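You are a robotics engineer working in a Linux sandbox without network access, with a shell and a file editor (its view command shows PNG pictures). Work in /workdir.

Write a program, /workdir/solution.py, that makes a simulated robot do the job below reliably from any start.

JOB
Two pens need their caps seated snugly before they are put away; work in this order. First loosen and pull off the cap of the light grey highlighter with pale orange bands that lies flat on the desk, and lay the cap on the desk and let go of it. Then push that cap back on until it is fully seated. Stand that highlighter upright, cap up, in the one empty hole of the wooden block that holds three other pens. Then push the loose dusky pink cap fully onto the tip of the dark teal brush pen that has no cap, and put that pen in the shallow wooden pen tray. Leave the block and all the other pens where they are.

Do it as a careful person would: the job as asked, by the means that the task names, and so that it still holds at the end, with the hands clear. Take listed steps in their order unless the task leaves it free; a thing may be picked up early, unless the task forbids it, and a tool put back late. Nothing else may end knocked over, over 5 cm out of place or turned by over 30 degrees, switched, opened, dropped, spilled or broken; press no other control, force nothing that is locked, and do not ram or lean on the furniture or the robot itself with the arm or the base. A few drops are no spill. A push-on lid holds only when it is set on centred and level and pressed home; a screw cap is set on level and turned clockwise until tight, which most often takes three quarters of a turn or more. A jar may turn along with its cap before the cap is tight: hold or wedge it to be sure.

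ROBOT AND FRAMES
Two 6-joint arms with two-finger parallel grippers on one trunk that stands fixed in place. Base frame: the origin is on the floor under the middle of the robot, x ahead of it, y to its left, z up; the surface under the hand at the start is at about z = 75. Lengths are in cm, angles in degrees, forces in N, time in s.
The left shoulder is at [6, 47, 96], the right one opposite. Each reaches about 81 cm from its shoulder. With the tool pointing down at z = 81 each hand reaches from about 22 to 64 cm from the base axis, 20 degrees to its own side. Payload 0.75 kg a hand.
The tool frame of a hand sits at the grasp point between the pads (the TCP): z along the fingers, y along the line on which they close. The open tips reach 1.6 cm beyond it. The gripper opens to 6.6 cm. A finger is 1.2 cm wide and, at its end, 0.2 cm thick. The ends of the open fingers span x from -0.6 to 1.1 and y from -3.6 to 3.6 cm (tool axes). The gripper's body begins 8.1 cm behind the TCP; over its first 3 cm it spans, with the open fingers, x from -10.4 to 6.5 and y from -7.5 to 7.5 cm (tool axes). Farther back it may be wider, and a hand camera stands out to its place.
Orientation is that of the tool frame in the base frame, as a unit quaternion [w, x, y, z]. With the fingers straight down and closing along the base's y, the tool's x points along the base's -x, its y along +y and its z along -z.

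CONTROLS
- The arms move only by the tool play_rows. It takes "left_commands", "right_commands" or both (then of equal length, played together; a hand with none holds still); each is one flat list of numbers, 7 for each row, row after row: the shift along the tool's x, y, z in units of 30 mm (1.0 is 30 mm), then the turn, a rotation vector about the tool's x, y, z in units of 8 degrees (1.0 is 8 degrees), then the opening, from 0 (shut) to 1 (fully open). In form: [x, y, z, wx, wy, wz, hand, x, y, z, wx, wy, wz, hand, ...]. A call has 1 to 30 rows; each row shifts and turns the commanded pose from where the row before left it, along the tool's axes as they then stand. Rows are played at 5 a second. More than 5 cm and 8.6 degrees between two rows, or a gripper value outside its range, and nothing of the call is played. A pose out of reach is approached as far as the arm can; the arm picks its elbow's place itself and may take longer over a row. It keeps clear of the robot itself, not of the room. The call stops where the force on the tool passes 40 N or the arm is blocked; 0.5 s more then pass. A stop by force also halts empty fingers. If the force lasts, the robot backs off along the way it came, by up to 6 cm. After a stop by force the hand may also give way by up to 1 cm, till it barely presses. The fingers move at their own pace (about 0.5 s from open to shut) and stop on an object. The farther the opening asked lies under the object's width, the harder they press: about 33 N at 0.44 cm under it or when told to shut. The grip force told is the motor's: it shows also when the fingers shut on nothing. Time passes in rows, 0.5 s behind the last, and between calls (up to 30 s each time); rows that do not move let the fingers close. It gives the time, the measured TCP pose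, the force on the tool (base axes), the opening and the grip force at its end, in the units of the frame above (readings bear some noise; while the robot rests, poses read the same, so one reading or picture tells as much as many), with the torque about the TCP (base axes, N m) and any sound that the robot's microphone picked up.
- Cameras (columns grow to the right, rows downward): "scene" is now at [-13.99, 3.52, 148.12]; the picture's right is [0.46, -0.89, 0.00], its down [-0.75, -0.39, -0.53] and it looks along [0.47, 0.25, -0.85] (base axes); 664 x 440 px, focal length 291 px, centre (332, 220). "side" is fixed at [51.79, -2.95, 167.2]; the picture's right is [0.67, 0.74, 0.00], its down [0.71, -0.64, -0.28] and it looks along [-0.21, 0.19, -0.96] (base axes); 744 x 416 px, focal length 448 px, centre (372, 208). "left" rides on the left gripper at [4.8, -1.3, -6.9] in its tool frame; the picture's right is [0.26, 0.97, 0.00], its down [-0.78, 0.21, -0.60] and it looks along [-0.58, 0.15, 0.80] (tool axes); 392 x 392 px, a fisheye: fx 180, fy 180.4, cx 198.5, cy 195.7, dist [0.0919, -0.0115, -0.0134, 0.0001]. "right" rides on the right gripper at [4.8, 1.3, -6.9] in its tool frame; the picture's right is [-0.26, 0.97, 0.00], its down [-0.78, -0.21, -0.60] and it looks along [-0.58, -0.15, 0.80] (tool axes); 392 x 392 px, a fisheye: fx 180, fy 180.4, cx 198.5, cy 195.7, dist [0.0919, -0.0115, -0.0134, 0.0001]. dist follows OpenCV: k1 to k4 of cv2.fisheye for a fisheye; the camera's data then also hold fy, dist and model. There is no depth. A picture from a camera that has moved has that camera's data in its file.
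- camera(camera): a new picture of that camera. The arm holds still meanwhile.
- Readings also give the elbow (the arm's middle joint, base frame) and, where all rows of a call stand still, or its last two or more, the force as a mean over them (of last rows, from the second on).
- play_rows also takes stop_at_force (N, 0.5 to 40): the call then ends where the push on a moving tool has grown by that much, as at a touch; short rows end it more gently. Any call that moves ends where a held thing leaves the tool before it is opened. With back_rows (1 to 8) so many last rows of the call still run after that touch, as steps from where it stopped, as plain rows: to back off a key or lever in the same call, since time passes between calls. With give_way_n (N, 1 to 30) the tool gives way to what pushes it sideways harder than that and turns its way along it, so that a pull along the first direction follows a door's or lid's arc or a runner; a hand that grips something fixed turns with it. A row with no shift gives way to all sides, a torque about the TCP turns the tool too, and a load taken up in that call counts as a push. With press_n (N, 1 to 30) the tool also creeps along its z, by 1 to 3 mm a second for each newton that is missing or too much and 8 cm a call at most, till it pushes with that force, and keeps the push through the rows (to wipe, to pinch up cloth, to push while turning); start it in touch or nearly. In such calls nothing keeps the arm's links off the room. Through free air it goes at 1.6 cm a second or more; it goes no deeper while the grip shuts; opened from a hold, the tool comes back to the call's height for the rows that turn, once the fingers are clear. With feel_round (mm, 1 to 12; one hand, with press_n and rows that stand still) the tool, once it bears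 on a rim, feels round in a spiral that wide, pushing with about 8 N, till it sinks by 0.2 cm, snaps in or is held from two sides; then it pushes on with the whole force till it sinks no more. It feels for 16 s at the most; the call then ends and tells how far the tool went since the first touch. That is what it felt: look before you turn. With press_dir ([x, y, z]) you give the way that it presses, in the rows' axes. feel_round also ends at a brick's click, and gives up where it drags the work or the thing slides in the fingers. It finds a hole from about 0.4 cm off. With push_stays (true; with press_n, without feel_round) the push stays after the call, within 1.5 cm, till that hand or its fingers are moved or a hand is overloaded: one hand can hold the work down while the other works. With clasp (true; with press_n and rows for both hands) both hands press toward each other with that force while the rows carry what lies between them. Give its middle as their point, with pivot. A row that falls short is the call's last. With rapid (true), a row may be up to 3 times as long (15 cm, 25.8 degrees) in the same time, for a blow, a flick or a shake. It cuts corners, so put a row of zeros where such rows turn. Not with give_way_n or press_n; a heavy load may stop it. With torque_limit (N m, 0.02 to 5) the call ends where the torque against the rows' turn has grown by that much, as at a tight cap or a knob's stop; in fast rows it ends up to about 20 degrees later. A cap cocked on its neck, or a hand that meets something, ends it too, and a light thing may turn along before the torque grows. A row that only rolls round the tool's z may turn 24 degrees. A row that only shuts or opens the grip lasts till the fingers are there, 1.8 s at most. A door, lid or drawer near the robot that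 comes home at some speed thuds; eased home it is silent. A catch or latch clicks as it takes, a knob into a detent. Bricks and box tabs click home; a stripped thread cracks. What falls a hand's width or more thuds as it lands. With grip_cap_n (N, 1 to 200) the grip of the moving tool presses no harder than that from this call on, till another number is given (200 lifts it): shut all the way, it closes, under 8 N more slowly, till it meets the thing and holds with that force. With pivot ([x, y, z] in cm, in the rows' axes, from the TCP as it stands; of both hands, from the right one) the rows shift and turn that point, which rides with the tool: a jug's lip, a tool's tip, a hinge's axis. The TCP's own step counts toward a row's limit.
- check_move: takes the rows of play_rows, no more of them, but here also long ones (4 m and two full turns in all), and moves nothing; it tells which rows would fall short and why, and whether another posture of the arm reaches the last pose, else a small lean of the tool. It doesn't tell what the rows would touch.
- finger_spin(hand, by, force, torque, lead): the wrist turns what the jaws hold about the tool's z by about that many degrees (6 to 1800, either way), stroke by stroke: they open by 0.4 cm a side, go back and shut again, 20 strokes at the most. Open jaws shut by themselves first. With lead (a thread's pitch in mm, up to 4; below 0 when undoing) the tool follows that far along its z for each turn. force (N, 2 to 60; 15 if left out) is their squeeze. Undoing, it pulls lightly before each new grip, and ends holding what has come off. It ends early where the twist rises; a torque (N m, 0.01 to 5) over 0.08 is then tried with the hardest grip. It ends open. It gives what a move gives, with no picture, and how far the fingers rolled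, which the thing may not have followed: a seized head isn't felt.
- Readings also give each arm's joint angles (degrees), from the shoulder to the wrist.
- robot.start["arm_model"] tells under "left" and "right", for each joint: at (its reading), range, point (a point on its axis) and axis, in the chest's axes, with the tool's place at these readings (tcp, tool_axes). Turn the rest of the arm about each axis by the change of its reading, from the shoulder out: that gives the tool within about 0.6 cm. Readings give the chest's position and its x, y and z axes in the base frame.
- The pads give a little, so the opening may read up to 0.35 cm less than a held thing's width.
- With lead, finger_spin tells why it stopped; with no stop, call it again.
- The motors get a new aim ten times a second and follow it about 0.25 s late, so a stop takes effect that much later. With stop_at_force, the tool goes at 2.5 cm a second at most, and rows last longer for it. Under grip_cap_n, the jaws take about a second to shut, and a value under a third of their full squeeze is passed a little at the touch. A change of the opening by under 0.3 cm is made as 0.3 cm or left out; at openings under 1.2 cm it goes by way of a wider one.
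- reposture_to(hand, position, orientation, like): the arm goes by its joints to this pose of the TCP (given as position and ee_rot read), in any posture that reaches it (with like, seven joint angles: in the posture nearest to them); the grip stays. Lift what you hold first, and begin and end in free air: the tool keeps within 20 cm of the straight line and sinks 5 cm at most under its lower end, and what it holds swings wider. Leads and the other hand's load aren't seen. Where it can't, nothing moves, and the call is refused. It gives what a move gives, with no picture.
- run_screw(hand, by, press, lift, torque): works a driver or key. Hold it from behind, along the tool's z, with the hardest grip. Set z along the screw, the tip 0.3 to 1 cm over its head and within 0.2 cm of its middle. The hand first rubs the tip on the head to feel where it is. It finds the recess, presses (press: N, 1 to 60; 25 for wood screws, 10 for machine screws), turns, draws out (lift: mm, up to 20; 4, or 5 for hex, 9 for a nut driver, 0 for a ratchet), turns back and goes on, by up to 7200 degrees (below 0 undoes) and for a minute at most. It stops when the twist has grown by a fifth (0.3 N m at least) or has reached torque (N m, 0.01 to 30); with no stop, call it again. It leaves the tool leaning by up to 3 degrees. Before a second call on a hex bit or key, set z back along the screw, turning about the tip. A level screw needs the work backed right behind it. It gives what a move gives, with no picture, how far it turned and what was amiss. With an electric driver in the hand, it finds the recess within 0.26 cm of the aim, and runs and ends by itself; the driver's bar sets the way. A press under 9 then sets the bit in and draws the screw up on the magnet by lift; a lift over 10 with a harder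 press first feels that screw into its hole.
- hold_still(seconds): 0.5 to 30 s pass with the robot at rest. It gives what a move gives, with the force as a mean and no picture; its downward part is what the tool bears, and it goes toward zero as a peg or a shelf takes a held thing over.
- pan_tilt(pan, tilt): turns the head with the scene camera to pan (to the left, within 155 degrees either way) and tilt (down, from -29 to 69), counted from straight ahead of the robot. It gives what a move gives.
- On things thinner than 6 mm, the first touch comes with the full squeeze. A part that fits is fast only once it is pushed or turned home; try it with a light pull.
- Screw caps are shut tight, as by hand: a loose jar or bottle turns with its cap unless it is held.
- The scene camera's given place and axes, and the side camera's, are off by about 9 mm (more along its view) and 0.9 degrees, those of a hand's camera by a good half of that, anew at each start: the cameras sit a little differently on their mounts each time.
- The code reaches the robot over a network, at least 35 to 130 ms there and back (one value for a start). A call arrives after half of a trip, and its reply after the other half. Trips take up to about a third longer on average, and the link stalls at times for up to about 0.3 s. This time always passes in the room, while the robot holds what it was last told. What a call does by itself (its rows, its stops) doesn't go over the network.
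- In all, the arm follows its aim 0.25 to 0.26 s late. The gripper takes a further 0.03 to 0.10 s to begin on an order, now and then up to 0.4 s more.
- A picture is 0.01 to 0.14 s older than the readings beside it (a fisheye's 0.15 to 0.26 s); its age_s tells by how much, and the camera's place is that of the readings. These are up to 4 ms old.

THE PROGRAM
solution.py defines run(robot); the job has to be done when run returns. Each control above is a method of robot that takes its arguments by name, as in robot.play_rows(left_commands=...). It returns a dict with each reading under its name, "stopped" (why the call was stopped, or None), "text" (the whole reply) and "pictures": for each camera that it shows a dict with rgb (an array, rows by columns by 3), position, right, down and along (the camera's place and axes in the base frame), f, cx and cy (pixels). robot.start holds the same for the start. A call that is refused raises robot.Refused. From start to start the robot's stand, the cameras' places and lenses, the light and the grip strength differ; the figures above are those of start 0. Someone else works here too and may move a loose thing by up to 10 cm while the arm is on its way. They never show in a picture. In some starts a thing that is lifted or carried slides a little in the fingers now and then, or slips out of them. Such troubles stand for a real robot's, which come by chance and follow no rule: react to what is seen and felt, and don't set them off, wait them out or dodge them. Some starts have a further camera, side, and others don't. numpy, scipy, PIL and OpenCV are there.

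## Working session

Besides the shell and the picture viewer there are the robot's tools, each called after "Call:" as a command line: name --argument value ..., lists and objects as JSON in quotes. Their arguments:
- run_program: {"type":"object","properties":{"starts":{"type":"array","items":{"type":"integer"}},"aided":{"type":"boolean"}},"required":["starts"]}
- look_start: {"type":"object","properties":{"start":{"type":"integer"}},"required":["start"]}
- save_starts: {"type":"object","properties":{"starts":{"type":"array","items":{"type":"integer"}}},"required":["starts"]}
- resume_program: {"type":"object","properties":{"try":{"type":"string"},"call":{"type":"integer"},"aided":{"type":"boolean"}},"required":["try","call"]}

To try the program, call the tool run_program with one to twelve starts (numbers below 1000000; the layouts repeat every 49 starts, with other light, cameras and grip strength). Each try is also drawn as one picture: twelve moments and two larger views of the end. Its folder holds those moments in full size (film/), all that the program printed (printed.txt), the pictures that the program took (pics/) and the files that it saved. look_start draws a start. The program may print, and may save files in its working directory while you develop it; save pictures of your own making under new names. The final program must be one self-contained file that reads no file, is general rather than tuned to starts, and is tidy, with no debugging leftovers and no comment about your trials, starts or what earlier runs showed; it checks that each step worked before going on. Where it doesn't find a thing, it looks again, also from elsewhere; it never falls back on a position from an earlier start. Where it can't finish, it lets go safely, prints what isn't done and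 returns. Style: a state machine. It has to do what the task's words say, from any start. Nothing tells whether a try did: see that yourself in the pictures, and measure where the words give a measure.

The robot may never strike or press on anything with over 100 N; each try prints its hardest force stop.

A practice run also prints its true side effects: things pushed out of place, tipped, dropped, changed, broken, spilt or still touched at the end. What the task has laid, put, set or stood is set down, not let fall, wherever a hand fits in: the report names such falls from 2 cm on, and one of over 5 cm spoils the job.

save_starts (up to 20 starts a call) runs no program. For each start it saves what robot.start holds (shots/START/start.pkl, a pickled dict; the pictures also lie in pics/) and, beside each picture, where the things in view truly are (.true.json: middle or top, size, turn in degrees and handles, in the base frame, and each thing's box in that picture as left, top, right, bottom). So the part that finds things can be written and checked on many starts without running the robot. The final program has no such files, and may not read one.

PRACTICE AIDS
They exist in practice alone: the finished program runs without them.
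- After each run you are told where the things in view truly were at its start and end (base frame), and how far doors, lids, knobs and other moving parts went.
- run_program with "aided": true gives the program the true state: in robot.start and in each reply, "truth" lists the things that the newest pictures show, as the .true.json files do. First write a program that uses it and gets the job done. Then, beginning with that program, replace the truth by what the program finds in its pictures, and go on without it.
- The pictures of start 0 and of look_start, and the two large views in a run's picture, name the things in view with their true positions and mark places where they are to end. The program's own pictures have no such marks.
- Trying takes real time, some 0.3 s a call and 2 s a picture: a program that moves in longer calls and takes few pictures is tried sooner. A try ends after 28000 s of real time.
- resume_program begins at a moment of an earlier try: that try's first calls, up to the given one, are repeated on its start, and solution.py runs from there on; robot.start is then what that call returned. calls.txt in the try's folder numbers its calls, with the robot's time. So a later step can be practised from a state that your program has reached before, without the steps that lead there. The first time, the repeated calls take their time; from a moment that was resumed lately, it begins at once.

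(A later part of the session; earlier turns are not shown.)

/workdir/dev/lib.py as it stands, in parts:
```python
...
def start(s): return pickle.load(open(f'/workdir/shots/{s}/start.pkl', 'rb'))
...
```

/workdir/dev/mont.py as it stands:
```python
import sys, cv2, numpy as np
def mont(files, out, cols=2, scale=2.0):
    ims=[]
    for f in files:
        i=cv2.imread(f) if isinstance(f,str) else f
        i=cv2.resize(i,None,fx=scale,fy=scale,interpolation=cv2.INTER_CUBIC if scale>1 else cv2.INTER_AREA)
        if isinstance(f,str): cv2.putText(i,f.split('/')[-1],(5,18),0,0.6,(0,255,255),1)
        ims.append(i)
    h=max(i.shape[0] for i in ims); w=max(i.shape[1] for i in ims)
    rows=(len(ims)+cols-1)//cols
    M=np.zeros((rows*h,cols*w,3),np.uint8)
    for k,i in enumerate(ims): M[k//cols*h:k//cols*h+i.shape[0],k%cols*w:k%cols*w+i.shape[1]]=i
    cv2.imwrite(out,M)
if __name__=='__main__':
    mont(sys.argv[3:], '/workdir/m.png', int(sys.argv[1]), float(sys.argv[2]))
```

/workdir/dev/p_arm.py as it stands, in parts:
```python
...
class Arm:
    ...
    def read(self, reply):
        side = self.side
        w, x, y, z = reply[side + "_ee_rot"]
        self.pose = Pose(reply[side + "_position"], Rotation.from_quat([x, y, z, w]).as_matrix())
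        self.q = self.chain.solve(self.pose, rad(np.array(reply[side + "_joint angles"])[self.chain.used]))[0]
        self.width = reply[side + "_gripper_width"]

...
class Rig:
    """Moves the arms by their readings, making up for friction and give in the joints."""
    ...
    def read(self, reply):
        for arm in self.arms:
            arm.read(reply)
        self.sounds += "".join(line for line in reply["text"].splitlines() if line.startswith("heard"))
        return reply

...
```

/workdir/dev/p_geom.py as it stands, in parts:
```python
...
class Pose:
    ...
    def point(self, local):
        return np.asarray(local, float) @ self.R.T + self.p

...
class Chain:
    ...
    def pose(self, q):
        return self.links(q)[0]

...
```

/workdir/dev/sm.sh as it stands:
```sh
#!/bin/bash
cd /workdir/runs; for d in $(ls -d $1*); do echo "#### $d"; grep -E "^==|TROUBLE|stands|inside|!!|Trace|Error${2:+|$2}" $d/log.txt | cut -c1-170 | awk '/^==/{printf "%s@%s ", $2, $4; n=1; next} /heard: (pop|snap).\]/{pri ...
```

Call:
run_program --starts '[14,15,17,19,21,22,23,24]' --aided true

```text
start 14: the program ran to its end; ended at 825 s after 398 calls; force stops 0; side effects: none; picture: runs/023_start14/film.png
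truly, at the start (base frame, cm): apricot highlighter middle [54.2, -8.0, 75.6], turned -90.0 degrees; marker stand's hole top [52.0, -0.9, 75.4], turned -90.0 degrees; rose brush pen middle [54.1, 18.0, 75.5], turned -90.0 degrees; pen tray top [33.0, 21.0, 75.5], turned -90.0 degrees; black fineliner cap middle [51.9, 6.9, 87.2], turned 0.0 degrees; cocoa brush pen middle [32.6, 23.4, 76.0], turned -90.0 degrees; mist brush pen middle [32.7, 21.3, 76.0], turned -90.0 degrees; cocoa pen cap middle [40.1, 23.4, 76.1], turned -90.0 degrees; sky brush pen middle [32.5, 25.4, 76.0], turned -90.0 degrees; sepia fineliner cap middle [51.9, 4.3, 87.2], turned 0.0 degrees; mist pen cap middle [40.2, 21.3, 76.1], turned -90.0 degrees; sky pen cap middle [40.0, 25.4, 76.1], turned -90.0 degrees; brick brush pen middle [32.5, 19.3, 76.0], turned -90.0 degrees; brick pen cap middle [40.0, 19.3, 76.1], turned -90.0 degrees; plum brush pen middle [32.7, 27.5, 76.0], turned -90.0 degrees; plum pen cap middle [40.2, 27.5, 76.1], turned -90.0 degrees
truly, at the end (base frame, cm): apricot highlighter middle [52.2, -0.6, 81.6], turned -43.0 degrees; marker stand's hole top [52.2, -0.7, 75.4], turned -89.0 degrees; rose brush pen middle [35.0, 39.0, 75.5], turned -91.0 degrees; pen tray top [33.0, 21.0, 75.5], turned -90.0 degrees; moss brush pen middle [32.5, 31.6, 76.0], turned -90.0 degrees; coral brush pen middle [32.6, 29.5, 76.0], turned -90.0 degrees; moss pen cap middle [40.0, 31.6, 76.1], turned -90.0 degrees; plum brush pen middle [32.7, 27.5, 76.0], turned -90.0 degrees; coral pen cap middle [40.1, 29.5, 76.1], turned -90.0 degrees; sky brush pen middle [32.5, 25.4, 76.0], turned -90.0 degrees; plum pen cap middle [40.2, 27.5, 76.1], turned -90.0 degrees; cocoa brush pen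 middle [32.6, 23.4, 76.0], turned -90.0 degrees; sky pen cap middle [40.0, 25.4, 76.1], turned -90.0 degrees; mist brush pen middle [32.7, 21.3, 76.0], turned -90.0 degrees; eraser middle [25.0, -23.0, 75.6], turned -90.0 degrees; cocoa pen cap middle [40.1, 23.4, 76.1], turned -90.0 degrees
truly, parts that move: print key slides from 0 (shut) to 2 (open) mm: -0 at the start, -0 to -0 on the way, -0 at the end; label printer's power key slides from 0 (shut) to 2 (open) mm: -0 at the start, -0 to -0 on the way, -0 at the end; cassette flap turns from 0 (shut) to 110 (open) degrees: -0 at the start, -0 to -0 on the way, -0 at the end
cap_brush: the right arm fell short
cap_brush: the right arm fell short
cap_brush: the right arm fell short
cap_brush: the right arm fell short
Not done: push the pink cap onto the brush pen; put the brush pen in the tray; see that the highlighter still stands

start 15: the program ran to its end; ended at 681 s after 345 calls; force stops 1, the hardest at 40 N; side effects: none; picture: runs/023_start15/film.png
truly, at the start (base frame, cm): apricot highlighter middle [54.2, -3.0, 75.6], turned -90.0 degrees; marker stand's hole top [52.0, 4.1, 75.4], turned -90.0 degrees; rose brush pen middle [54.0, 23.0, 75.5], turned -90.0 degrees; pen tray top [33.0, 26.0, 75.5], turned -90.0 degrees; plum pen cap middle [40.2, 32.5, 76.1], turned -90.0 degrees; coral pen cap middle [40.1, 34.5, 76.1], turned -90.0 degrees; moss pen cap middle [40.0, 36.6, 76.1], turned -90.0 degrees; sky pen cap middle [40.0, 30.4, 76.1], turned -90.0 degrees; cocoa pen cap middle [40.1, 28.4, 76.1], turned -90.0 degrees; mist pen cap middle [40.2, 26.3, 76.1], turned -90.0 degrees; brick pen cap middle [40.0, 24.3, 76.1], turned -90.0 degrees; black fineliner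 cap middle [51.9, 11.9, 87.2], turned 0.0 degrees; plum brush pen middle [32.7, 32.5, 76.0], turned -90.0 degrees; coral brush pen middle [32.6, 34.5, 76.0], turned -90.0 degrees; moss brush pen middle [32.5, 36.6, 76.0], turned -90.0 degrees; sky brush pen middle [32.5, 30.4, 76.0], turned -90.0 degrees
truly, at the end (base frame, cm): apricot highlighter middle [52.0, 4.2, 81.6], turned -11.0 degrees; marker stand's hole top [51.9, 4.1, 75.4], turned -90.0 degrees; rose brush pen middle [32.6, 18.3, 76.1], turned 108.0 degrees; pen tray top [33.0, 26.0, 75.5], turned -90.0 degrees; moss brush pen middle [32.5, 36.6, 76.0], turned -90.0 degrees; coral brush pen middle [32.6, 34.5, 76.0], turned -90.0 degrees; plum brush pen middle [32.7, 32.5, 76.0], turned -90.0 degrees; sky brush pen middle [32.5, 30.4, 76.0], turned -90.0 degrees; moss pen cap middle [40.0, 36.6, 76.1], turned -90.0 degrees; coral pen cap middle [40.1, 34.5, 76.1], turned -90.0 degrees; cocoa brush pen middle [32.6, 28.4, 76.0], turned -90.0 degrees; plum pen cap middle [40.2, 32.5, 76.1], turned -90.0 degrees; sky pen cap middle [40.0, 30.4, 76.1], turned -90.0 degrees; mist brush pen middle [32.7, 26.3, 76.0], turned -90.0 degrees; cocoa pen cap middle [40.1, 28.4, 76.1], turned -90.0 degrees; pen tray middle [33.0, 26.0, 75.8], turned -90.0 degrees
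truly, parts that move: print key slides from 0 (shut) to 2 (open) mm: -0 at the start, -0 to -0 on the way, -0 at the end; label printer's power key slides from 0 (shut) to 2 (open) mm: -0 at the start, -0 to -0 on the way, -0 at the end; cassette flap turns from 0 (shut) to 110 (open) degrees: -0 at the start, -0 to -0 on the way, -0 at the end

start 17: the program ran to its end; ended at 671 s after 351 calls; force stops 0; side effects: none; picture: runs/023_start17/film.png
truly, at the start (base frame, cm): apricot highlighter middle [54.2, -8.0, 75.6], turned -90.0 degrees; marker stand's hole top [52.0, -0.9, 75.4], turned -90.0 degrees; rose brush pen middle [54.0, 18.0, 75.5], turned -90.0 degrees; pen tray top [33.0, 21.0, 75.5], turned -90.0 degrees; blush highlighter cap middle [51.9, 1.7, 87.2], turned 0.0 degrees; cocoa brush pen middle [32.6, 23.4, 76.0], turned -90.0 degrees; sky brush pen middle [32.5, 25.4, 76.0], turned -90.0 degrees; mist brush pen middle [32.7, 21.3, 76.0], turned -90.0 degrees; plum brush pen middle [32.7, 27.5, 76.0], turned -90.0 degrees; black fineliner cap middle [51.9, 6.9, 87.2], turned 0.0 degrees; brick brush pen middle [32.5, 19.3, 76.0], turned -90.0 degrees; coral brush pen middle [32.6, 29.5, 76.0], turned -90.0 degrees; sky pen cap middle [40.0, 25.4, 76.1], turned -90.0 degrees; cocoa pen cap middle [40.1, 23.4, 76.1], turned -90.0 degrees; mist pen cap middle [40.2, 21.3, 76.1], turned -90.0 degrees; plum pen cap middle [40.2, 27.5, 76.1], turned -90.0 degrees
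truly, at the end (base frame, cm): apricot highlighter middle [51.9, -0.9, 81.6], turned -12.0 degrees; marker stand's hole top [51.9, -0.9, 75.4], turned -91.0 degrees; rose brush pen middle [33.6, 13.6, 76.1], turned -69.0 degrees; pen tray top [33.0, 21.0, 75.5], turned -90.0 degrees; moss brush pen middle [32.5, 31.6, 76.0], turned -90.0 degrees; coral brush pen middle [32.6, 29.5, 76.0], turned -90.0 degrees; plum brush pen middle [32.7, 27.5, 76.0], turned -90.0 degrees; moss pen cap middle [40.0, 31.6, 76.1], turned -90.0 degrees; coral pen cap middle [40.1, 29.5, 76.1], turned -90.0 degrees; sky brush pen middle [32.5, 25.4, 76.0], turned -90.0 degrees; plum pen cap middle [40.2, 27.5, 76.1], turned -90.0 degrees; cocoa brush pen middle [32.6, 23.4, 76.0], turned -90.0 degrees; sky pen cap middle [40.0, 25.4, 76.1], turned -90.0 degrees; mist brush pen middle [32.7, 21.3, 76.0], turned -90.0 degrees; eraser middle [25.0, -23.0, 75.6], turned -90.0 degrees; cocoa pen cap middle [40.1, 23.4, 76.1], turned -90.0 degrees
truly, parts that move: print key slides from 0 (shut) to 2 (open) mm: -0 at the start, -0 to -0 on the way, -0 at the end; label printer's power key slides from 0 (shut) to 2 (open) mm: -0 at the start, -0 to -0 on the way, -0 at the end; cassette flap turns from 0 (shut) to 110 (open) degrees: -0 at the start, -0 to -0 on the way, -0 at the end

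start 19: the program ran to its end; ended at 705 s after 329 calls; force stops 0; side effects: none; picture: runs/023_start19/film.png
truly, at the start (base frame, cm): apricot highlighter middle [54.2, -13.0, 75.6], turned -90.0 degrees; marker stand's hole top [52.0, -5.9, 75.4], turned -90.0 degrees; rose brush pen middle [54.0, 13.0, 75.5], turned -90.0 degrees; pen tray top [33.0, 16.0, 75.5], turned -90.0 degrees; blush highlighter cap middle [51.9, -3.3, 87.2], turned 0.0 degrees; sepia fineliner cap middle [51.9, -0.7, 87.2], turned 0.0 degrees; cocoa pen cap middle [40.1, 18.4, 76.1], turned -90.0 degrees; sky pen cap middle [40.0, 20.4, 76.1], turned -90.0 degrees; mist pen cap middle [40.2, 16.3, 76.1], turned -90.0 degrees; brick pen cap middle [40.0, 14.3, 76.1], turned -90.0 degrees; plum pen cap middle [40.2, 22.5, 76.1], turned -90.0 degrees; black fineliner cap middle [51.9, 1.9, 87.2], turned 0.0 degrees; cocoa brush pen middle [32.6, 18.4, 76.0], turned -90.0 degrees; mist brush pen middle [32.7, 16.3, 76.0], turned -90.0 degrees; sky brush pen middle [32.5, 20.4, 76.0], turned -90.0 degrees; coral pen cap middle [40.1, 24.5, 76.1], turned -90.0 degrees
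truly, at the end (base frame, cm): apricot highlighter middle [52.1, -5.8, 81.6], turned -15.0 degrees; marker stand's hole top [52.0, -5.9, 75.4], turned -90.0 degrees; rose brush pen middle [33.6, 8.6, 76.1], turned -70.0 degrees; pen tray top [33.0, 16.0, 75.5], turned -90.0 degrees; moss brush pen middle [32.5, 26.6, 76.0], turned -90.0 degrees; eraser middle [25.0, -28.0, 75.6], turned -90.0 degrees; coral brush pen middle [32.6, 24.5, 76.0], turned -90.0 degrees; moss pen cap middle [40.0, 26.6, 76.1], turned -90.0 degrees; plum brush pen middle [32.7, 22.5, 76.0], turned -90.0 degrees; coral pen cap middle [40.1, 24.5, 76.1], turned -90.0 degrees; sky brush pen middle [32.5, 20.4, 76.0], turned -90.0 degrees; plum pen cap middle [40.2, 22.5, 76.1], turned -90.0 degrees; cocoa brush pen middle [32.6, 18.4, 76.0], turned -90.0 degrees; bookmark ribbon middle [51.9, 36.1, 75.1], its own corners [[55.2, 36.6, 75.6], [55.0, 37.4, 75.6], [48.6, 35.6, 75.0], [48.9, 34.8, 75.0]], 100% lying open; sky pen cap middle [40.0, 20.4, 76.1], turned -90.0 degrees; mist brush pen middle [32.7, 16.3, 76.0], turned -90.0 degrees
truly, parts that move: label printer's power key slides from 0 (shut) to 2 (open) mm: -0 at the start, -0 to -0 on the way, -0 at the end; print key slides from 0 (shut) to 2 (open) mm: -0 at the start, -0 to -0 on the way, -0 at the end; cassette flap turns from 0 (shut) to 110 (open) degrees: -0 at the start, -0 to -0 on the way, -0 at the end

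start 21: the program ran to its end; ended at 742 s after 364 calls; force stops 0; side effects: none; picture: runs/023_start21/film.png
truly, at the start (base frame, cm): apricot highlighter middle [54.2, -3.0, 75.6], turned -90.0 degrees; marker stand's hole top [52.0, 4.1, 75.4], turned -90.0 degrees; rose brush pen middle [54.1, 23.0, 75.5], turned -90.0 degrees; pen tray top [33.0, 26.0, 75.5], turned -90.0 degrees; plum pen cap middle [40.2, 32.5, 76.1], turned -90.0 degrees; coral pen cap middle [40.1, 34.5, 76.1], turned -90.0 degrees; sky pen cap middle [40.0, 30.4, 76.1], turned -90.0 degrees; moss pen cap middle [40.0, 36.6, 76.1], turned -90.0 degrees; cocoa pen cap middle [40.1, 28.4, 76.1], turned -90.0 degrees; mist pen cap middle [40.2, 26.3, 76.1], turned -90.0 degrees; brick pen cap middle [40.0, 24.3, 76.1], turned -90.0 degrees; plum brush pen middle [32.7, 32.5, 76.0], turned -90.0 degrees; coral brush pen middle [32.6, 34.5, 76.0], turned -90.0 degrees; black fineliner cap middle [51.9, 11.9, 87.2], turned 0.0 degrees; sky brush pen middle [32.5, 30.4, 76.0], turned -90.0 degrees; moss brush pen middle [32.5, 36.6, 76.0], turned -90.0 degrees
truly, at the end (base frame, cm): apricot highlighter middle [52.2, 4.0, 81.6], turned -8.0 degrees; marker stand's hole top [52.1, 4.0, 75.4], turned -90.0 degrees; rose brush pen middle [33.1, 18.9, 76.1], turned -69.0 degrees; pen tray top [33.0, 26.0, 75.5], turned -90.0 degrees; moss brush pen middle [32.5, 36.6, 76.0], turned -90.0 degrees; coral brush pen middle [32.6, 34.5, 76.0], turned -90.0 degrees; plum brush pen middle [32.7, 32.5, 76.0], turned -90.0 degrees; sky brush pen middle [32.5, 30.4, 76.0], turned -90.0 degrees; moss pen cap middle [40.0, 36.6, 76.1], turned -90.0 degrees; coral pen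 cap middle [40.1, 34.5, 76.1], turned -90.0 degrees; cocoa brush pen middle [32.6, 28.4, 76.0], turned -90.0 degrees; plum pen cap middle [40.2, 32.5, 76.1], turned -90.0 degrees; sky pen cap middle [40.0, 30.4, 76.1], turned -90.0 degrees; mist brush pen middle [32.7, 26.3, 76.0], turned -90.0 degrees; cocoa pen cap middle [40.1, 28.4, 76.1], turned -90.0 degrees; pen tray middle [33.0, 26.0, 75.8], turned -90.0 degrees
truly, parts that move: print key slides from 0 (shut) to 2 (open) mm: -0 at the start, -0 to -0 on the way, -0 at the end; label printer's power key slides from 0 (shut) to 2 (open) mm: -0 at the start, -0 to -0 on the way, -0 at the end; cassette flap turns from 0 (shut) to 110 (open) degrees: -0 at the start, -0 to -0 on the way, -0 at the end

start 22: the program ran to its end; ended at 648 s after 321 calls; force stops 0; side effects: none; picture: runs/023_start22/film.png
truly, at the start (base frame, cm): apricot highlighter middle [54.2, -13.0, 75.6], turned -90.0 degrees; marker stand's hole top [52.0, -5.9, 75.4], turned -90.0 degrees; rose brush pen middle [54.0, 13.0, 75.5], turned -90.0 degrees; pen tray top [33.0, 16.0, 75.5], turned -90.0 degrees; cocoa pen cap middle [40.1, 18.4, 76.1], turned -90.0 degrees; sky pen cap middle [40.0, 20.4, 76.1], turned -90.0 degrees; mist pen cap middle [40.2, 16.3, 76.1], turned -90.0 degrees; plum pen cap middle [40.2, 22.5, 76.1], turned -90.0 degrees; brick pen cap middle [40.0, 14.3, 76.1], turned -90.0 degrees; cocoa brush pen middle [32.6, 18.4, 76.0], turned -90.0 degrees; mist brush pen middle [32.7, 16.3, 76.0], turned -90.0 degrees; sky brush pen middle [32.5, 20.4, 76.0], turned -90.0 degrees; black fineliner cap middle [51.9, 1.9, 87.2], turned 0.0 degrees; coral pen cap middle [40.1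, 24.5, 76.1], turned -90.0 degrees; plum brush pen middle [32.7, 22.5, 76.0], turned -90.0 degrees; brick brush pen middle [32.5, 14.3, 76.0], turned -90.0 degrees
truly, at the end (base frame, cm): apricot highlighter middle [52.1, -5.7, 81.6], turned 13.0 degrees; marker stand's hole top [52.1, -5.7, 75.4], turned -89.0 degrees; rose brush pen middle [33.7, 8.4, 76.1], turned -110.0 degrees; pen tray top [33.0, 16.0, 75.5], turned -90.0 degrees; moss brush pen middle [32.5, 26.6, 76.0], turned -90.0 degrees; eraser middle [25.0, -28.0, 75.6], turned -90.0 degrees; coral brush pen middle [32.6, 24.5, 76.0], turned -90.0 degrees; moss pen cap middle [40.0, 26.6, 76.1], turned -90.0 degrees; plum brush pen middle [32.7, 22.5, 76.0], turned -90.0 degrees; coral pen cap middle [40.1, 24.5, 76.1], turned -90.0 degrees; sky brush pen middle [32.5, 20.4, 76.0], turned -90.0 degrees; plum pen cap middle [40.2, 22.5, 76.1], turned -90.0 degrees; cocoa brush pen middle [32.6, 18.4, 76.0], turned -90.0 degrees; sky pen cap middle [40.0, 20.4, 76.1], turned -90.0 degrees; bookmark ribbon middle [51.9, 36.1, 75.1], its own corners [[55.2, 36.6, 75.6], [55.0, 37.4, 75.6], [48.6, 35.6, 75.0], [48.9, 34.8, 75.0]], 100% lying open; cocoa pen cap middle [40.1, 18.4, 76.1], turned -90.0 degrees
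truly, parts that move: print key slides from 0 (shut) to 2 (open) mm: -0 at the start, -0 to -0 on the way, -0 at the end; label printer's power key slides from 0 (shut) to 2 (open) mm: -0 at the start, -0 to -0 on the way, -0 at the end; cassette flap turns from 0 (shut) to 110 (open) degrees: -0 at the start, -0 to -0 on the way, -0 at the end

start 23: the program ran to its end; ended at 1005 s after 475 calls; force stops 0; side effects: none; picture: runs/023_start23/film.png
truly, at the start (base frame, cm): apricot highlighter middle [54.2, -8.0, 75.6], turned -90.0 degrees; marker stand's hole top [52.0, -0.9, 75.4], turned -90.0 degrees; rose brush pen middle [54.0, 18.0, 75.5], turned -90.0 degrees; pen tray top [33.0, 21.0, 75.5], turned -90.0 degrees; black fineliner cap middle [51.9, 6.9, 87.2], turned 0.0 degrees; sepia fineliner cap middle [51.9, 4.3, 87.2], turned 0.0 degrees; brick pen cap middle [40.0, 19.3, 76.1], turned -90.0 degrees; mist pen cap middle [40.2, 21.3, 76.1], turned -90.0 degrees; brick brush pen middle [32.5, 19.3, 76.0], turned -90.0 degrees; mist brush pen middle [32.7, 21.3, 76.0], turned -90.0 degrees; cocoa pen cap middle [40.1, 23.4, 76.1], turned -90.0 degrees; cocoa brush pen middle [32.6, 23.4, 76.0], turned -90.0 degrees; sky pen cap middle [40.0, 25.4, 76.1], turned -90.0 degrees; pen tray middle [33.0, 21.0, 75.8], turned -90.0 degrees; sky brush pen middle [32.5, 25.4, 76.0], turned -90.0 degrees; blush highlighter cap middle [51.9, 1.7, 87.2], turned 0.0 degrees
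truly, at the end (base frame, cm): apricot highlighter middle [52.7, -1.0, 81.6], turned -70.0 degrees; marker stand's hole top [52.6, -0.9, 75.4], turned -87.0 degrees; rose brush pen middle [33.6, 13.5, 76.1], turned -70.0 degrees; pen tray top [33.0, 21.0, 75.5], turned -90.0 degrees; moss brush pen middle [32.5, 31.6, 76.0], turned -90.0 degrees; coral brush pen middle [32.6, 29.5, 76.0], turned -90.0 degrees; plum brush pen middle [32.7, 27.5, 76.0], turned -90.0 degrees; moss pen cap middle [40.0, 31.6, 76.1], turned -90.0 degrees; coral pen cap middle [40.1, 29.5, 76.1], turned -90.0 degrees; sky brush pen middle [32.5, 25.4, 76.0], turned -90.0 degrees; plum pen cap middle [40.2, 27.5, 76.1], turned -90.0 degrees; cocoa brush pen middle [32.6, 23.4, 76.0], turned -90.0 degrees; sky pen cap middle [40.0, 25.4, 76.1], turned -90.0 degrees; mist brush pen middle [32.7, 21.3, 76.0], turned -90.0 degrees; eraser middle [25.0, -23.0, 75.6], turned -90.0 degrees; cocoa pen cap middle [40.1, 23.4, 76.1], turned -90.0 degrees
truly, parts that move: print key slides from 0 (shut) to 2 (open) mm: -0 at the start, -0 to -0 on the way, -0 at the end; label printer's power key slides from 0 (shut) to 2 (open) mm: -0 at the start, -0 to -0 on the way, -0 at the end; cassette flap turns from 0 (shut) to 110 (open) degrees: -0 at the start, -0 to -0 on the way, -0 at the end
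cap_brush: the fingers missed the pink cap
cap_brush: the pink cap slipped out of the fingers
cap_brush: the left arm cannot make room

start 24: the program ran to its end; ended at 746 s after 371 calls; force stops 0; side effects: none; picture: runs/023_start24/film.png
truly, at the start (base frame, cm): apricot highlighter middle [54.2, -3.0, 75.6], turned -90.0 degrees; marker stand's hole top [52.0, 4.1, 75.4], turned -90.0 degrees; rose brush pen middle [54.0, 23.0, 75.5], turned -90.0 degrees; pen tray top [33.0, 26.0, 75.5], turned -90.0 degrees; sky pen cap middle [40.0, 30.4, 76.1], turned -90.0 degrees; cocoa pen cap middle [40.1, 28.4, 76.1], turned -90.0 degrees; plum pen cap middle [40.2, 32.5, 76.1], turned -90.0 degrees; mist pen cap middle [40.2, 26.3, 76.1], turned -90.0 degrees; brick pen cap middle [40.0, 24.3, 76.1], turned -90.0 degrees; coral pen cap middle [40.1, 34.5, 76.1], turned -90.0 degrees; black fineliner cap middle [51.9, 11.9, 87.2], turned 0.0 degrees; moss pen cap middle [40.0, 36.6, 76.1], turned -90.0 degrees; cocoa brush pen middle [32.6, 28.4, 76.0], turned -90.0 degrees; sky brush pen middle [32.5, 30.4, 76.0], turned -90.0 degrees; plum brush pen middle [32.7, 32.5, 76.0], turned -90.0 degrees; mist brush pen middle [32.7, 26.3, 76.0], turned -90.0 degrees
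truly, at the end (base frame, cm): apricot highlighter middle [52.0, 3.9, 81.6], turned -27.0 degrees; marker stand's hole top [51.9, 4.0, 75.4], turned -90.0 degrees; rose brush pen middle [33.7, 18.6, 76.0], turned -110.0 degrees; pen tray top [33.0, 26.0, 75.5], turned -90.0 degrees; moss brush pen middle [32.5, 36.6, 76.0], turned -90.0 degrees; coral brush pen middle [32.6, 34.5, 76.0], turned -90.0 degrees; plum brush pen middle [32.7, 32.5, 76.0], turned -90.0 degrees; sky brush pen middle [32.5, 30.4, 76.0], turned -90.0 degrees; moss pen cap middle [40.0, 36.6, 76.1], turned -90.0 degrees; coral pen cap middle [40.1, 34.5, 76.1], turned -90.0 degrees; cocoa brush pen middle [32.6, 28.4, 76.0], turned -90.0 degrees; plum pen cap middle [40.2, 32.5, 76.1], turned -90.0 degrees; sky pen cap middle [40.0, 30.4, 76.1], turned -90.0 degrees; mist brush pen middle [32.7, 26.3, 76.0], turned -90.0 degrees; cocoa pen cap middle [40.1, 28.4, 76.1], turned -90.0 degrees; pen tray middle [33.0, 26.0, 75.8], turned -90.0 degrees
truly, parts that move: print key slides from 0 (shut) to 2 (open) mm: -0 at the start, -0 to -0 on the way, -0 at the end; label printer's power key slides from 0 (shut) to 2 (open) mm: -0 at the start, -0 to -0 on the way, -0 at the end; cassette flap turns from 0 (shut) to 110 (open) degrees: -0 at the start, -0 to -0 on the way, -0 at the end
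```

```bash
cd /workdir/dev; ./sm.sh 023 | grep -v "cannot reach that far" | grep -v "stands" | cut -c1-260
```

```text
#### 023_start14
prepare@0 survey@4 uncap@6 pop' lay_cap@58 recap@77 snap stand@131 
clear@195 survey@198 cap_brush@200 
  !! SHORT 226 right hand : row 8 (row 8: the arm would meet the robot's body; short by 0.5 cm and 0.0 degrees)
  !! SHORT 227 right hand : row 1 (row 1: the arm would meet the robot's body; short by 1.1 cm and 1.0 degrees)
  !! SHORT 229 right hand : row 1 (row 1: the arm would meet the robot's body; short by 1.5 cm and 1.0 degrees)
  !! SHORT 230 right hand : row 1 (row 1: the arm would meet the robot's body; short by 2.2 cm and 2.0 degrees)
  !! SHORT 231 right hand : row 1 (row 1: the arm would meet the robot's body; short by 2.8 cm and 3.0 degrees)
  TROUBLE 231 the right arm fell short
recover@231 clear@252 survey@252 cap_brush@254 
  !! SHORT 278 right hand : row 1 (row 1: the arm would meet the robot's body; short by 0.7 cm and 1.0 degrees)
  !! SHORT 279 right hand : row 1 (row 1: the arm would meet the robot's body; short by 1.8 cm and 1.0 degrees)
  !! SHORT 281 right hand : row 1 (row 1: the arm would meet the robot's body; short by 2.5 cm and 2.0 degrees)
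  !! SHORT 282 right hand : row 1 (row 1: the arm would meet the robot's body; short by 1.7 cm and 2.0 degrees)
  TROUBLE 282 the right arm fell short
recover@282 clear@303 survey@303 cap_brush@305 
  !! SHORT 325 right hand : row 9 (row 9: the arm would meet the robot's body; short by 0.6 cm and 1.0 degrees)
  TROUBLE 325 the right arm fell short
recover@325 clear@348 survey@348 cap_brush@350 
  !! SHORT 370 right hand : row 9 (row 9: the arm would meet the robot's body; short by 0.4 cm and 0.0 degrees)
  !! SHORT 374 right hand : row 1 (row 1: the arm would meet the robot's body; short by 0.3 cm and 0.0 degrees)
  !! SHORT 375 right hand : row 1 (row 1: the arm would meet the robot's body; short by 2.8 cm and 3.0 degrees)
  !! SHORT 377 right hand : row 1 (row 1: the arm would meet the robot's body; short by 1.7 cm and 2.0 degrees)
  TROUBLE 377 the right arm fell short
give_up@377 recover@377 
#### 023_start15
prepare@0 survey@4 uncap@6 pop' lay_cap@58 recap@78 
  !! 128 play_rows stopped in row 2 (left hand): the force on the tool passed its limit at 40 N (the readings are from after the stop); the commanded pose is now the meas
  TROUBLE 128 a move was stopped: stopped in row 2 (left hand): the force on the tool passed its limit at 40 N (the readings are from after the stop); the commanded pose 
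snap stand@149 
clear@228 survey@232 cap_brush@234 snap put_in_tray@314 
  inside True [0.61 0.91] true [32.6, 18.3, 76.1] y108.0 t90
clear@336 inspect@338 
clear@343 
#### 023_start17
prepare@0 survey@4 uncap@6 pop' lay_cap@57 recap@73 snap stand@169 
clear@236 survey@239 cap_brush@241 snap put_in_tray@320 
  inside True [0.78 0.54] true [33.6, 13.6, 76.1] y-69.0 t90
clear@343 inspect@344 
clear@349 
#### 023_start19
prepare@0 survey@4 uncap@6 pop' lay_cap@58 recap@76 snap stand@123 
clear@201 survey@205 cap_brush@207 
snap put_in_tray@297 
  inside True [0.8  0.59] true [33.6, 8.6, 76.1] y-70.0 t90
clear@321 inspect@322 
clear@327 
#### 023_start21
prepare@0 survey@5 uncap@7 pop' lay_cap@57 recap@76 snap stand@176 
clear@242 survey@245 cap_brush@247 
snap put_in_tray@335 
  inside True [0.54 0.63] true [33.1, 18.9, 76.1] y-69.0 t90
clear@356 inspect@357 
clear@362 
#### 023_start22
prepare@0 survey@4 uncap@6 pop' lay_cap@59 recap@77 snap stand@133 
clear@201 survey@204 cap_brush@206 snap put_in_tray@292 
  inside True [0.7 0.8] true [33.7, 8.4, 76.1] y-110.0 t90
clear@313 inspect@314 
clear@319 
#### 023_start23
prepare@0 survey@4 uncap@6 pop' lay_cap@60 recap@77 snap stand@130 
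clear@190 survey@194 cap_brush@196 
  !! SHORT 231 right hand : row 1 (row 1: the arm would meet the robot's body; short by 1.2 cm and 1.0 degrees)
  !! SHORT 232 right hand : row 1 (row 1: the arm would meet the robot's body; short by 0.8 cm and 1.0 degrees)
  TROUBLE 233 the fingers missed the pink cap
recover@233 clear@254 survey@254 cap_brush@256 
  !! 292 play_rows stopped in row 9 (right hand): the held thing left the tool; the commanded pose is now the measured one []
  TROUBLE 292 the pink cap slipped out of the fingers
recover@292 clear@317 survey@317 cap_brush@319 
  TROUBLE 340 the left arm cannot make room
recover@340 clear@358 survey@358 cap_brush@360 snap put_in_tray@446 
  inside True [0.87 0.49] true [33.6, 13.5, 76.1] y-70.0 t90
clear@467 inspect@468 
clear@473 
#### 023_start24
prepare@0 survey@4 uncap@6 pop' lay_cap@58 recap@76 snap stand@182 
clear@253 survey@257 cap_brush@259 
snap put_in_tray@340 
  inside True [0.73 0.87] true [33.7, 18.6, 76.0] y-110.0 t90
clear@363 inspect@364 
clear@369 
```

```bash
cd /workdir/runs; awk '/^== cap_brush/{n++} n==1' 023_start14/log.txt | awk '/^== recover/{exit} {print}' | grep -v "cannot reach" | cut -c1-200 | tail -24; echo; awk '/^== cap_brush/{n++} n==1' 023_start23/log.txt | awk '/^== recover/{exit} {print}' | grep -v "cannot reach" | cut -c1-200 | tail -19; echo;  awk '/^== cap_brush/{n++} n==2' 023_start23/log.txt | awk '/^== recover/{exit} {print}' | grep -v "cannot reach" | cut -c1-200 | tail -22
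```

```text
      l w 2.79 bias [-0.06 -1.16 -0.25] [ 2.33  0.67 -0.22]
   move 211 l err [ 0.08 -0.06  0.44] 0.5deg at [51.31 16.56 76.94]
   move 212 l err [ 0.1  -0.09  0.4 ] 0.5deg at [51.33 16.52 75.8 ]
   move 215 l err [ 0.12 -0.06  0.31] 0.3deg at [51.49 16.5  80.57]
   look 216 [0.75]
      l w 0.9 bias [-0.06 -1.16 -0.25] [ 2.33  0.67 -0.22] hold at -2.29 y -0.00 deep 0.11 lean 9.1 yaw -0.6 true [54.2, 17.9, 80.3] y-90.0 t90
   travel 219 r to [35.3  -0.25 83.64] err [ 0.04 -0.06  0.61] margin 32 [ 68.  38.  79. -32.  55. -99.]
   look 220 [0.83]
      r w 5.46 bias [ 0.43  1.11 -0.14] [-1.37  0.63 -2.39]
  recognised pink cap False [34.95  1.55 75.64] hd 178.9 el -0.0 true [35.6, 2.0, 75.6] y-90.0 t91
  pinch pink cap right 20.0 hold at 2.80 y 0.00 deep -0.00 lean 28.0 yaw 0.0 roll 0
   move 223 r err [-0.04  0.09  0.14] 0.3deg at [34.51  1.65 79.27]
   look 224 [0.85]
      r w 4.47 bias [ 0.62  0.79 -0.11] [-1.03 -0.1  -2.31]
  !! SHORT 226 right hand : row 8 (row 8: the arm would meet the robot's body; short by 0.5 cm and 0.0 degrees)
  !! SHORT 227 right hand : row 1 (row 1: the arm would meet the robot's body; short by 1.1 cm and 1.0 degrees)
   move 227 r err [0.26 0.35 0.7 ] 0.3deg at [34.79  1.86 77.64]
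   look 228 [0.78]
      r w 2.77 bias [ 0.71  0.76 -0.4 ] [-0.99 -1.34 -2.45]
  !! SHORT 229 right hand : row 1 (row 1: the arm would meet the robot's body; short by 1.5 cm and 1.0 degrees)
  !! SHORT 230 right hand : row 1 (row 1: the arm would meet the robot's body; short by 2.2 cm and 2.0 degrees)
   move 230 r err [0.14 0.32 1.24] 1.6deg at [34.66  1.84 77.88]
  !! SHORT 231 right hand : row 1 (row 1: the arm would meet the robot's body; short by 2.8 cm and 3.0 degrees)
  TROUBLE 231 the right arm fell short

   move 216 l err [-0.01 -0.08  0.33] 0.3deg at [51.57 18.6  80.64]
   look 217 [0.72]
      l w 0.89 bias [-0.19  0.3  -0.67] [ 0.1   1.07 -0.71] hold at -2.27 y -0.02 deep 0.11 lean 9.2 yaw 0.1 true [54.0, 18.0, 80.3] y-91.0 t90
   travel 220 r to [35.24  2.52 83.64] err [ 0.12 -0.48 -0.25] margin 25 [ 69.  45.  67. -30.  62. -98.]
   look 221 [0.89]
      r w 5.48 bias [0.3  0.41 0.16] [-1.68 -0.19  1.2 ]
  recognised pink cap False [35.17  3.11 75.64] hd -177.7 el -0.0 true [35.6, 2.0, 75.6] y-90.0 t91
  pinch pink cap right 19.5 hold at 2.80 y 0.00 deep -0.00 lean 28.0 yaw 0.0 roll 0
   move 224 r err [ 0.09 -0.15 -0.31] 0.5deg at [34.86  2.94 78.83]
   look 225 [0.88]
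      r w 4.48 bias [0.42 0.38 0.27] [-1.69 -0.41  1.29]
   move 227 r err [ 0.09 -0.05 -0.12] 0.4deg at [34.84  3.04 76.82]
   look 228 [0.81]
      r w 2.77 bias [0.47 0.33 0.54] [-2.25 -1.39  2.42]
   move 230 r err [0.15 0.04 0.25] 0.2deg at [34.88  3.09 76.89]
  !! SHORT 231 right hand : row 1 (row 1: the arm would meet the robot's body; short by 1.2 cm and 1.0 degrees)
   move 231 r err [ 0.1  -0.07  1.18] 0.4deg at [34.82  2.97 76.72]
  !! SHORT 232 right hand : row 1 (row 1: the arm would meet the robot's body; short by 0.8 cm and 1.0 degrees)
  TROUBLE 233 the fingers missed the pink cap

   look 269 [0.9]
      l w 2.81 bias [-0.42  0.13 -0.31] [ 0.86 -1.2  -0.8 ]
   move 270 l err [ 0.07 -0.04 -0.04] 0.3deg at [35.77 39.53 76.46]
   move 271 l err [ 0.23 -0.08  0.4 ] 0.5deg at [35.92 39.49 75.8 ]
   move 274 l err [-0.05 -0.03  0.03] 0.1deg at [35.97 39.45 80.28]
   look 275 [0.76]
      l w 0.89 bias [-0.42  0.13 -0.31] [ 0.86 -1.2  -0.8 ] hold at -2.34 y -0.03 deep 0.13 lean 26.5 yaw 0.1 true [38.1, 38.8, 80.1] y-84.0 t90
   travel 278 r to [35.27  2.51 83.64] err [-0.03  0.17  1.29] margin 27 [ 69.  43.  67. -30.  61. -99.]
   look 279 [0.87]
      r w 5.51 bias [0.28 0.42 0.11] [-1.76  0.09  0.98]
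  recognised pink cap False [35.25  3.11 75.64] hd -177.6 el -0.0 true [35.6, 2.0, 75.6] y-90.0 t91
  pinch pink cap right 19.5 hold at 2.80 y 0.00 deep -0.00 lean 28.0 yaw 0.0 roll 0
   move 282 r err [0.02 0.15 0.53] 0.5deg at [34.87  3.24 79.67]
   look 283 [0.88]
      r w 4.51 bias [0.37 0.49 0.33] [-2.12 -0.03  1.52]
   move 285 r err [ 0.02 -0.08 -0.12] 0.2deg at [34.84  3.   76.82]
   look 286 [0.8]
      r w 2.81 bias [0.51 0.34 0.45] [-2.18 -0.48  1.82]
   move 288 r err [-0.02 -0.08  0.08] 0.2deg at [34.79  2.97 76.71]
   move 289 r err [0.03 0.06 1.07] 0.4deg at [34.83  3.11 76.61]
  !! 292 play_rows stopped in row 9 (right hand): the held thing left the tool; the commanded pose is now the measured one []
  TROUBLE 292 the pink cap slipped out of the fingers
```

```bash
cd /workdir/runs; cat > ../dev/it.sh <<'E'
cd /workdir/runs; for d in $1*; do echo "## $d"; awk '/^==/{if(s)print s; s=""} /meeting/{gsub(/[][]/," "); s=s sprintf("(%d,%d,%d) ",$2,$3,$6)} /snap/{s=s "SNAP "} /MISFIT/{gsub(/[][]/," "); s=s sprintf("%.1f/%.2f/%.0f%s ",$2,$3,$4,$5==1?"":"*")} /HOLE/{gsub(/[][]/," "); if($5!="None")s=s sprintf("h%.1f/%.2f/%.0f ",$5,$6,$7)}' $d/log.txt; done
E
chmod +x ../dev/it.sh; ../dev/it.sh 023
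```

```text
## 023_start14
(36,-8,110) 4.7/0.94/1* 
(36,-8,110) 5.1/2.05/4* 3.3/0.19/1 3.1/0.12/2 3.1/0.06/1 1.8/0.07/2 0.7/0.07/0 SNAP 0.1/0.05/2 
h3.1/23.33/86 h3.1/4.11/2 h0.7/0.14/1 h0.9/0.06/0 h-1.0/0.09/1 h-3.1/0.13/0 h-5.1/0.22/1 
## 023_start15
(36,-8,110) 4.3/0.70/2* 
(36,-8,110) 5.5/1.41/2* 3.7/0.97/1 3.2/0.12/1 2.9/0.06/2 1.7/0.04/2 0.4/0.04/1 0.2/0.04/3 SNAP 0.1/0.07/2 
h-1.4/20.10/89 h4.2/3.78/8 h0.8/0.30/1 h1.1/0.21/0 h0.7/0.22/0 h1.1/0.18/1 h0.8/0.05/0 h-1.2/0.07/0 h-3.4/0.12/0 h-5.3/0.08/1 
(40,-8,-110) 6.4/3.99/4* 4.7/0.50/4 4.6/0.01/0 3.2/0.09/0 2.1/0.07/1 0.7/0.10/1 0.1/0.06/0 SNAP -0.3/0.02/1 
## 023_start17
(36,-8,110) 4.8/0.92/2* 
(36,-8,110) 5.0/2.16/4* 3.3/0.73/5 3.0/0.17/2 3.0/0.13/1 3.0/0.05/2 1.6/0.08/1 0.8/0.05/1 0.8/0.03/1 0.8/0.04/1 0.7/0.07/3 0.7/0.05/3 0.9/0.05/4 1.2/0.08/4 1.2/0.09/1 0.6/0.02/1 SNAP 0.1/0.07/2 
h-1.4/21.15/88 h3.0/2.12/2 h0.9/0.16/1 h1.1/0.23/2 h1.0/0.06/2 h-1.3/0.14/0 h-3.5/0.18/0 h-5.2/0.10/0 
(36,-8,-110) 5.7/2.57/4* 4.4/0.16/1 4.6/0.01/1 3.2/0.06/1 1.9/0.05/0 0.7/0.06/0 SNAP -0.2/0.02/3 
## 023_start19
(36,-14,110) 4.6/0.85/4* 
(36,-14,110) 4.1/3.47/5* 3.2/0.34/3 3.1/0.10/0 1.8/0.12/0 0.7/0.07/1 SNAP 0.0/0.01/2 
h-0.7/14.68/90 h3.1/1.30/2 h0.6/0.19/0 h0.7/0.12/1 h0.7/0.19/1 h0.8/0.10/3 h0.8/0.10/0 h-1.2/0.12/1 h-3.1/0.07/0 h-5.2/0.20/1 
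(36,-8,-110) 4.5/4.15/1* 4.4/0.22/6 4.5/0.22/3 4.5/0.14/1 4.6/0.06/0 3.3/0.10/1 2.2/0.10/1 1.0/0.04/0 0.2/0.04/0 SNAP -0.1/0.02/2 
## 023_start21
(36,-14,90) 4.6/0.35/3* 
(36,-14,90) 4.1/2.85/2* 3.2/0.73/5 3.1/0.08/0 2.0/0.20/1 2.0/0.22/3 1.8/0.26/1 2.4/0.16/1 1.9/0.26/4 2.1/0.30/3 2.5/0.04/0 2.0/0.28/5 2.2/0.26/1 2.7/0.01/3 2.6/0.17/0 1.3/0.05/2 0.3/0.11/1 SNAP 0.1/0.04/1 
h-0.8/22.36/90 h4.4/4.21/4 h0.8/0.14/1 h0.8/0.12/1 h-1.4/0.10/2 h-3.4/0.15/2 h-5.4/0.20/1 
(36,-8,-90) 5.9/3.46/2* 4.2/0.84/5 4.5/0.13/1 4.5/0.08/0 3.1/0.13/1 2.0/0.11/0 0.6/0.03/1 SNAP -0.1/0.05/3 
## 023_start22
(36,-14,110) 4.5/0.92/1* 
(36,-14,110) 5.5/1.75/4* 3.2/0.51/1 3.2/0.16/0 3.0/0.02/0 1.9/0.14/0 0.6/0.07/1 SNAP 0.1/0.01/2 
h-1.5/25.90/87 h3.2/1.87/3 h0.8/0.38/1 h0.9/0.22/3 h1.0/0.06/0 h-1.3/0.15/2 h-3.1/0.16/1 h-5.0/0.25/1 
(40,-8,-110) 6.7/2.19/1* 4.5/0.11/3 4.5/0.14/4 4.6/0.14/1 4.5/0.07/0 3.0/0.06/1 1.9/0.10/0 0.5/0.07/0 SNAP -0.1/0.02/0 
## 023_start23
(36,-8,110) 4.4/0.88/3* 
(36,-8,110) 6.6/0.81/1* 3.2/0.74/1 3.2/0.20/1 3.1/0.06/0 1.7/0.10/1 0.3/0.03/2 SNAP 0.0/0.03/1 
h-0.6/14.70/90 h3.9/2.39/5 h0.8/0.07/1 h-1.4/0.04/1 h-3.4/0.24/1 h-5.3/0.10/1 
(36,-8,-70) 7.3/3.12/2* 5.0/0.69/2 4.5/0.05/0 3.2/0.22/1 3.8/0.11/0 2.3/0.17/1 1.1/0.12/0 0.2/0.05/1 SNAP 0.0/0.02/1 
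## 023_start24
(36,-14,90) 4.5/0.76/1* 
(36,-8,110) 4.8/1.58/4* 3.4/1.09/1 3.1/0.15/2 3.1/0.09/2 1.8/0.04/3 1.8/0.08/1 1.0/0.06/0 1.0/0.04/1 0.8/0.04/1 0.8/0.03/0 0.8/0.05/1 0.7/0.04/1 0.7/0.05/2 0.7/0.06/1 0.7/0.08/3 SNAP 0.0/0.04/6 
h-0.6/21.02/90 h2.9/4.17/3 h0.9/0.21/2 h0.7/0.24/2 h1.0/0.06/1 h-1.1/0.19/0 h-3.1/0.29/1 h-5.2/0.16/1 
(36,-8,-90) 6.9/1.72/1* 4.6/0.26/8 4.7/0.28/2 4.5/0.06/1 3.1/0.02/1 2.0/0.09/0 0.8/0.10/0 0.1/0.04/1 SNAP -0.0/0.05/1 
```

```bash
cd /workdir/dev; cat x2.py | head -50; cat > an11.py <<'E'
from lib import *
import re
class R: pass
r=R(); r.start=start(0); rig=Rig(r,{})
for run in sorted(glob.glob('/workdir/runs/02[23]_*')):
    rec=pickle.load(open(run+'/rec.pkl','rb')); log=open(run+'/log.txt').read()
    shorts={int(n) for n in re.findall(r'SHORT (\d+)',log)}
    out=[]
    for e in rec:
        arm=rig.left if e['side']=='left' else rig.right
        P=[arm.chain.pose(q) for q in e['aims']]
        B=np.array([p.point([-10.4,0,-9.5]) for p in P]); k=B[:,0].argmin()
        if B[k,0]<21.5 and B[k,2]<86: out.append(f"{e['n']}{e['side'][0]}{'!' if e['n'] in shorts else ''} {B[k,0]:.1f},{B[k,1]:.0f},{B[:,2].min():.1f}")
    print(run[-9:], ' | '.join(out[:14]))
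E
python an11.py
```

```text
import re, pickle
np.set_printoptions(precision=2, suppress=True, linewidth=200)
def run(robot):
    rig = Rig(robot, {'stand': (Pose([-15,0,42],np.eye(3)), np.array([30,70,42.]))}); arm = rig.left; out=[]
    rig.park(rig.right)
    rig.travel(arm, Pose((42, 5, 100), grasp_frame(EX, -UP, 0)))
    cur = arm.chain.pose(arm.aim)
    def row(a, b):
        s = a.inverse() * b; return [*(s.p / 3), *(np.degrees(rotation_vector(s.R)) / 8), 1.0]
    for name, hd, lean in (('rear', 0, 0), ('rear28', 0, 28), ('side', -90, 0), ('side28',-90,28), ('rear28b', -30, 28), ('cam', -150, 0)):
        for z in (77, 80, 84, 88, 94):
            R = grasp_frame(heading(hd), -UP, lean); A = Pose((42, 5, 100), R); B = Pose((42, 5, z), R); C = Pose((12, 5, z), R)
            r = robot.check_move(left_commands=row(cur, A) + row(A, B) + row(B, C)); t = r['text']
            m = re.search(r'row (\d): (.*?); short by ([\d.]+) cm', t)
            if m and m[1] == '3':
                P = Pose((12 + float(m[3]), 5, z), R); q = arm.chain.posture(P); b = arm.balls(q, 6.6)
                out.append((name, z, P.p, P.R, b)); k = np.argsort(b[:, 0] - b[:, 3])[:3]
                print(name, z, m[2][-12:], 'x', P.p[0], 'nearest', [(i, round(b[i,0]-b[i,3],1), round(b[i,2]-b[i,3],1)) for i in k.tolist()].__repr__().replace('np.float64',''))
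            else: print(name, z, t[:100])
    pickle.dump(out, open('probe.pkl', 'wb'))
    for k in range(2):
        G = Pose((32, 30, 98), grasp_frame(-EX, -UP, 0)); x,y,z,w = Rotation.from_matrix(G.R).as_quat()
        rig.read(robot.reposture_to(hand='left', position=list(G.p), orientation=[w,x,y,z])); arm.aim = arm.chain.solve(G, arm.q)[0]
        print('repost', arm.pose.p - G.p, np.degrees(arm.q - arm.aim))
        for d in ((3,0,0),(0,3,-3),(0,0,0)):
            g = G.shifted(np.array(d)); rig.move({arm: g}); print('  err', arm.pose.p - g.p)
2_start10 220r 20.7,-4,83.8 | 221r 20.5,-4,80.5 | 223r 20.7,-4,81.2 | 224r 20.7,-4,79.5 | 225r 20.4,-5,79.2 | 226r 20.4,-5,79.2 | 227r 20.7,-4,80.9
start1037 214r 20.7,1,82.6 | 215r 20.5,1,82.5 | 217r 20.7,1,83.9 | 218r 20.5,1,79.9 | 220r 20.7,1,79.2 | 221r 20.9,1,78.3 | 222r 20.5,1,78.5 | 223r 20.5,1,78.5 | 224r 20.9,1,81.0
2_start12 223r 20.7,7,85.0 | 226r 20.4,7,82.4 | 228r 20.4,7,81.7 | 229r 20.5,7,81.9 | 230r 20.5,7,80.8 | 231r 20.3,7,80.7 | 232r 20.3,7,80.7
2_start13 226r 21.3,-4,82.7 | 228r 21.3,-4,83.6 | 229r 21.2,-4,80.4 | 231r 21.3,-4,79.9 | 232r 21.4,-4,79.9 | 234r 21.2,-4,78.9 | 235r 21.2,-4,78.9
_start777 236r 21.3,2,83.8 | 237r 21.1,2,80.4 | 239r 21.1,1,81.4 | 240r 21.2,1,80.3 | 241r 21.3,1,79.3 | 242r 20.9,1,79.1 | 243r 20.9,1,79.1 | 244r 21.1,1,81.3
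22_start8 236r 21.0,1,85.4 | 237r 20.8,1,81.7 | 239r 21.0,1,81.1 | 240r 20.8,1,80.7 | 241r 21.2,1,80.0 | 242r 20.9,1,80.1 | 243r 20.9,1,80.1 | 244r 21.3,1,82.6
3_start14 155r 20.6,-5,82.8 | 157r 20.7,-4,83.9 | 158r 20.6,-5,80.9 | 160r 20.3,-5,80.5 | 161r 20.6,-5,81.4 | 162r 20.6,-5,79.7 | 163r 20.4,-5,80.0 | 164r 20.4,-5,80.0 | 165r 20.6,-4,81.7 | 222r 19.6,3,83.3 | 223r 19.5,3,83.0 | 225r 19.8,3,84.3 | 226r! 19.3,3,80.4 | 227r! 19.2,2,80.1
3_start15 258r 20.3,6,82.4 | 260r 20.5,6,83.9 | 261r 20.1,5,80.1 | 263r 19.9,5,79.6 | 264r 20.1,5,78.5 | 265r 19.8,5,78.7 | 266r 19.8,5,78.7 | 267r 20.1,6,81.2
3_start17 269r 19.8,2,82.7 | 271r 20.1,3,84.0 | 272r 19.9,2,80.3 | 274r 20.0,2,81.2 | 275r 19.9,2,79.9 | 276r 20.0,2,78.9 | 277r 19.7,2,78.8 | 278r 19.7,2,78.8 | 279r 19.9,3,81.3
3_start19 232r 20.2,-3,83.0 | 234r 20.3,-2,84.0 | 235r 20.2,-3,80.4 | 236r 20.3,-3,80.4 | 238r 19.9,-3,79.6 | 239r 20.1,-3,78.8 | 240r 19.8,-3,78.6 | 241r 19.8,-3,78.6 | 242r 20.0,-3,80.7
3_start21 274r 21.0,6,84.4 | 275r 20.7,6,80.8 | 277r 20.8,5,81.5 | 278r 20.7,5,80.0 | 279r 20.8,5,79.2 | 280r 20.4,5,78.9 | 281r 20.4,5,78.9 | 282r 20.7,5,81.6
3_start22 230r 20.7,-3,84.4 | 232r 20.8,-3,85.3 | 233r 20.4,-3,81.8 | 234r 20.6,-3,82.1 | 236r 20.5,-3,80.9 | 237r 20.6,-3,79.9 | 238r 20.4,-3,80.3 | 239r 20.4,-3,80.3 | 240r 20.7,-3,82.7
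3_start23 223r 19.6,2,83.3 | 224r 19.9,3,85.0 | 226r 19.9,3,85.0 | 227r 19.4,2,81.5 | 229r 19.3,2,82.6 | 230r 19.4,2,82.6 | 231r! 19.1,2,80.2 | 232r! 19.1,2,81.2 | 233r 19.5,2,81.6 | 235r 19.5,2,81.6 | 281r 19.8,2,83.8 | 282r 20.0,3,83.8 | 284r 20.0,3,85.0 | 285r 19.5,2,81.0
3_start24 285r 20.8,6,81.8 | 287r 21.2,6,82.8 | 288r 21.3,6,81.7 | 289r 21.3,6,80.4 | 290r 21.1,6,80.4 | 291r 21.1,6,80.4
```

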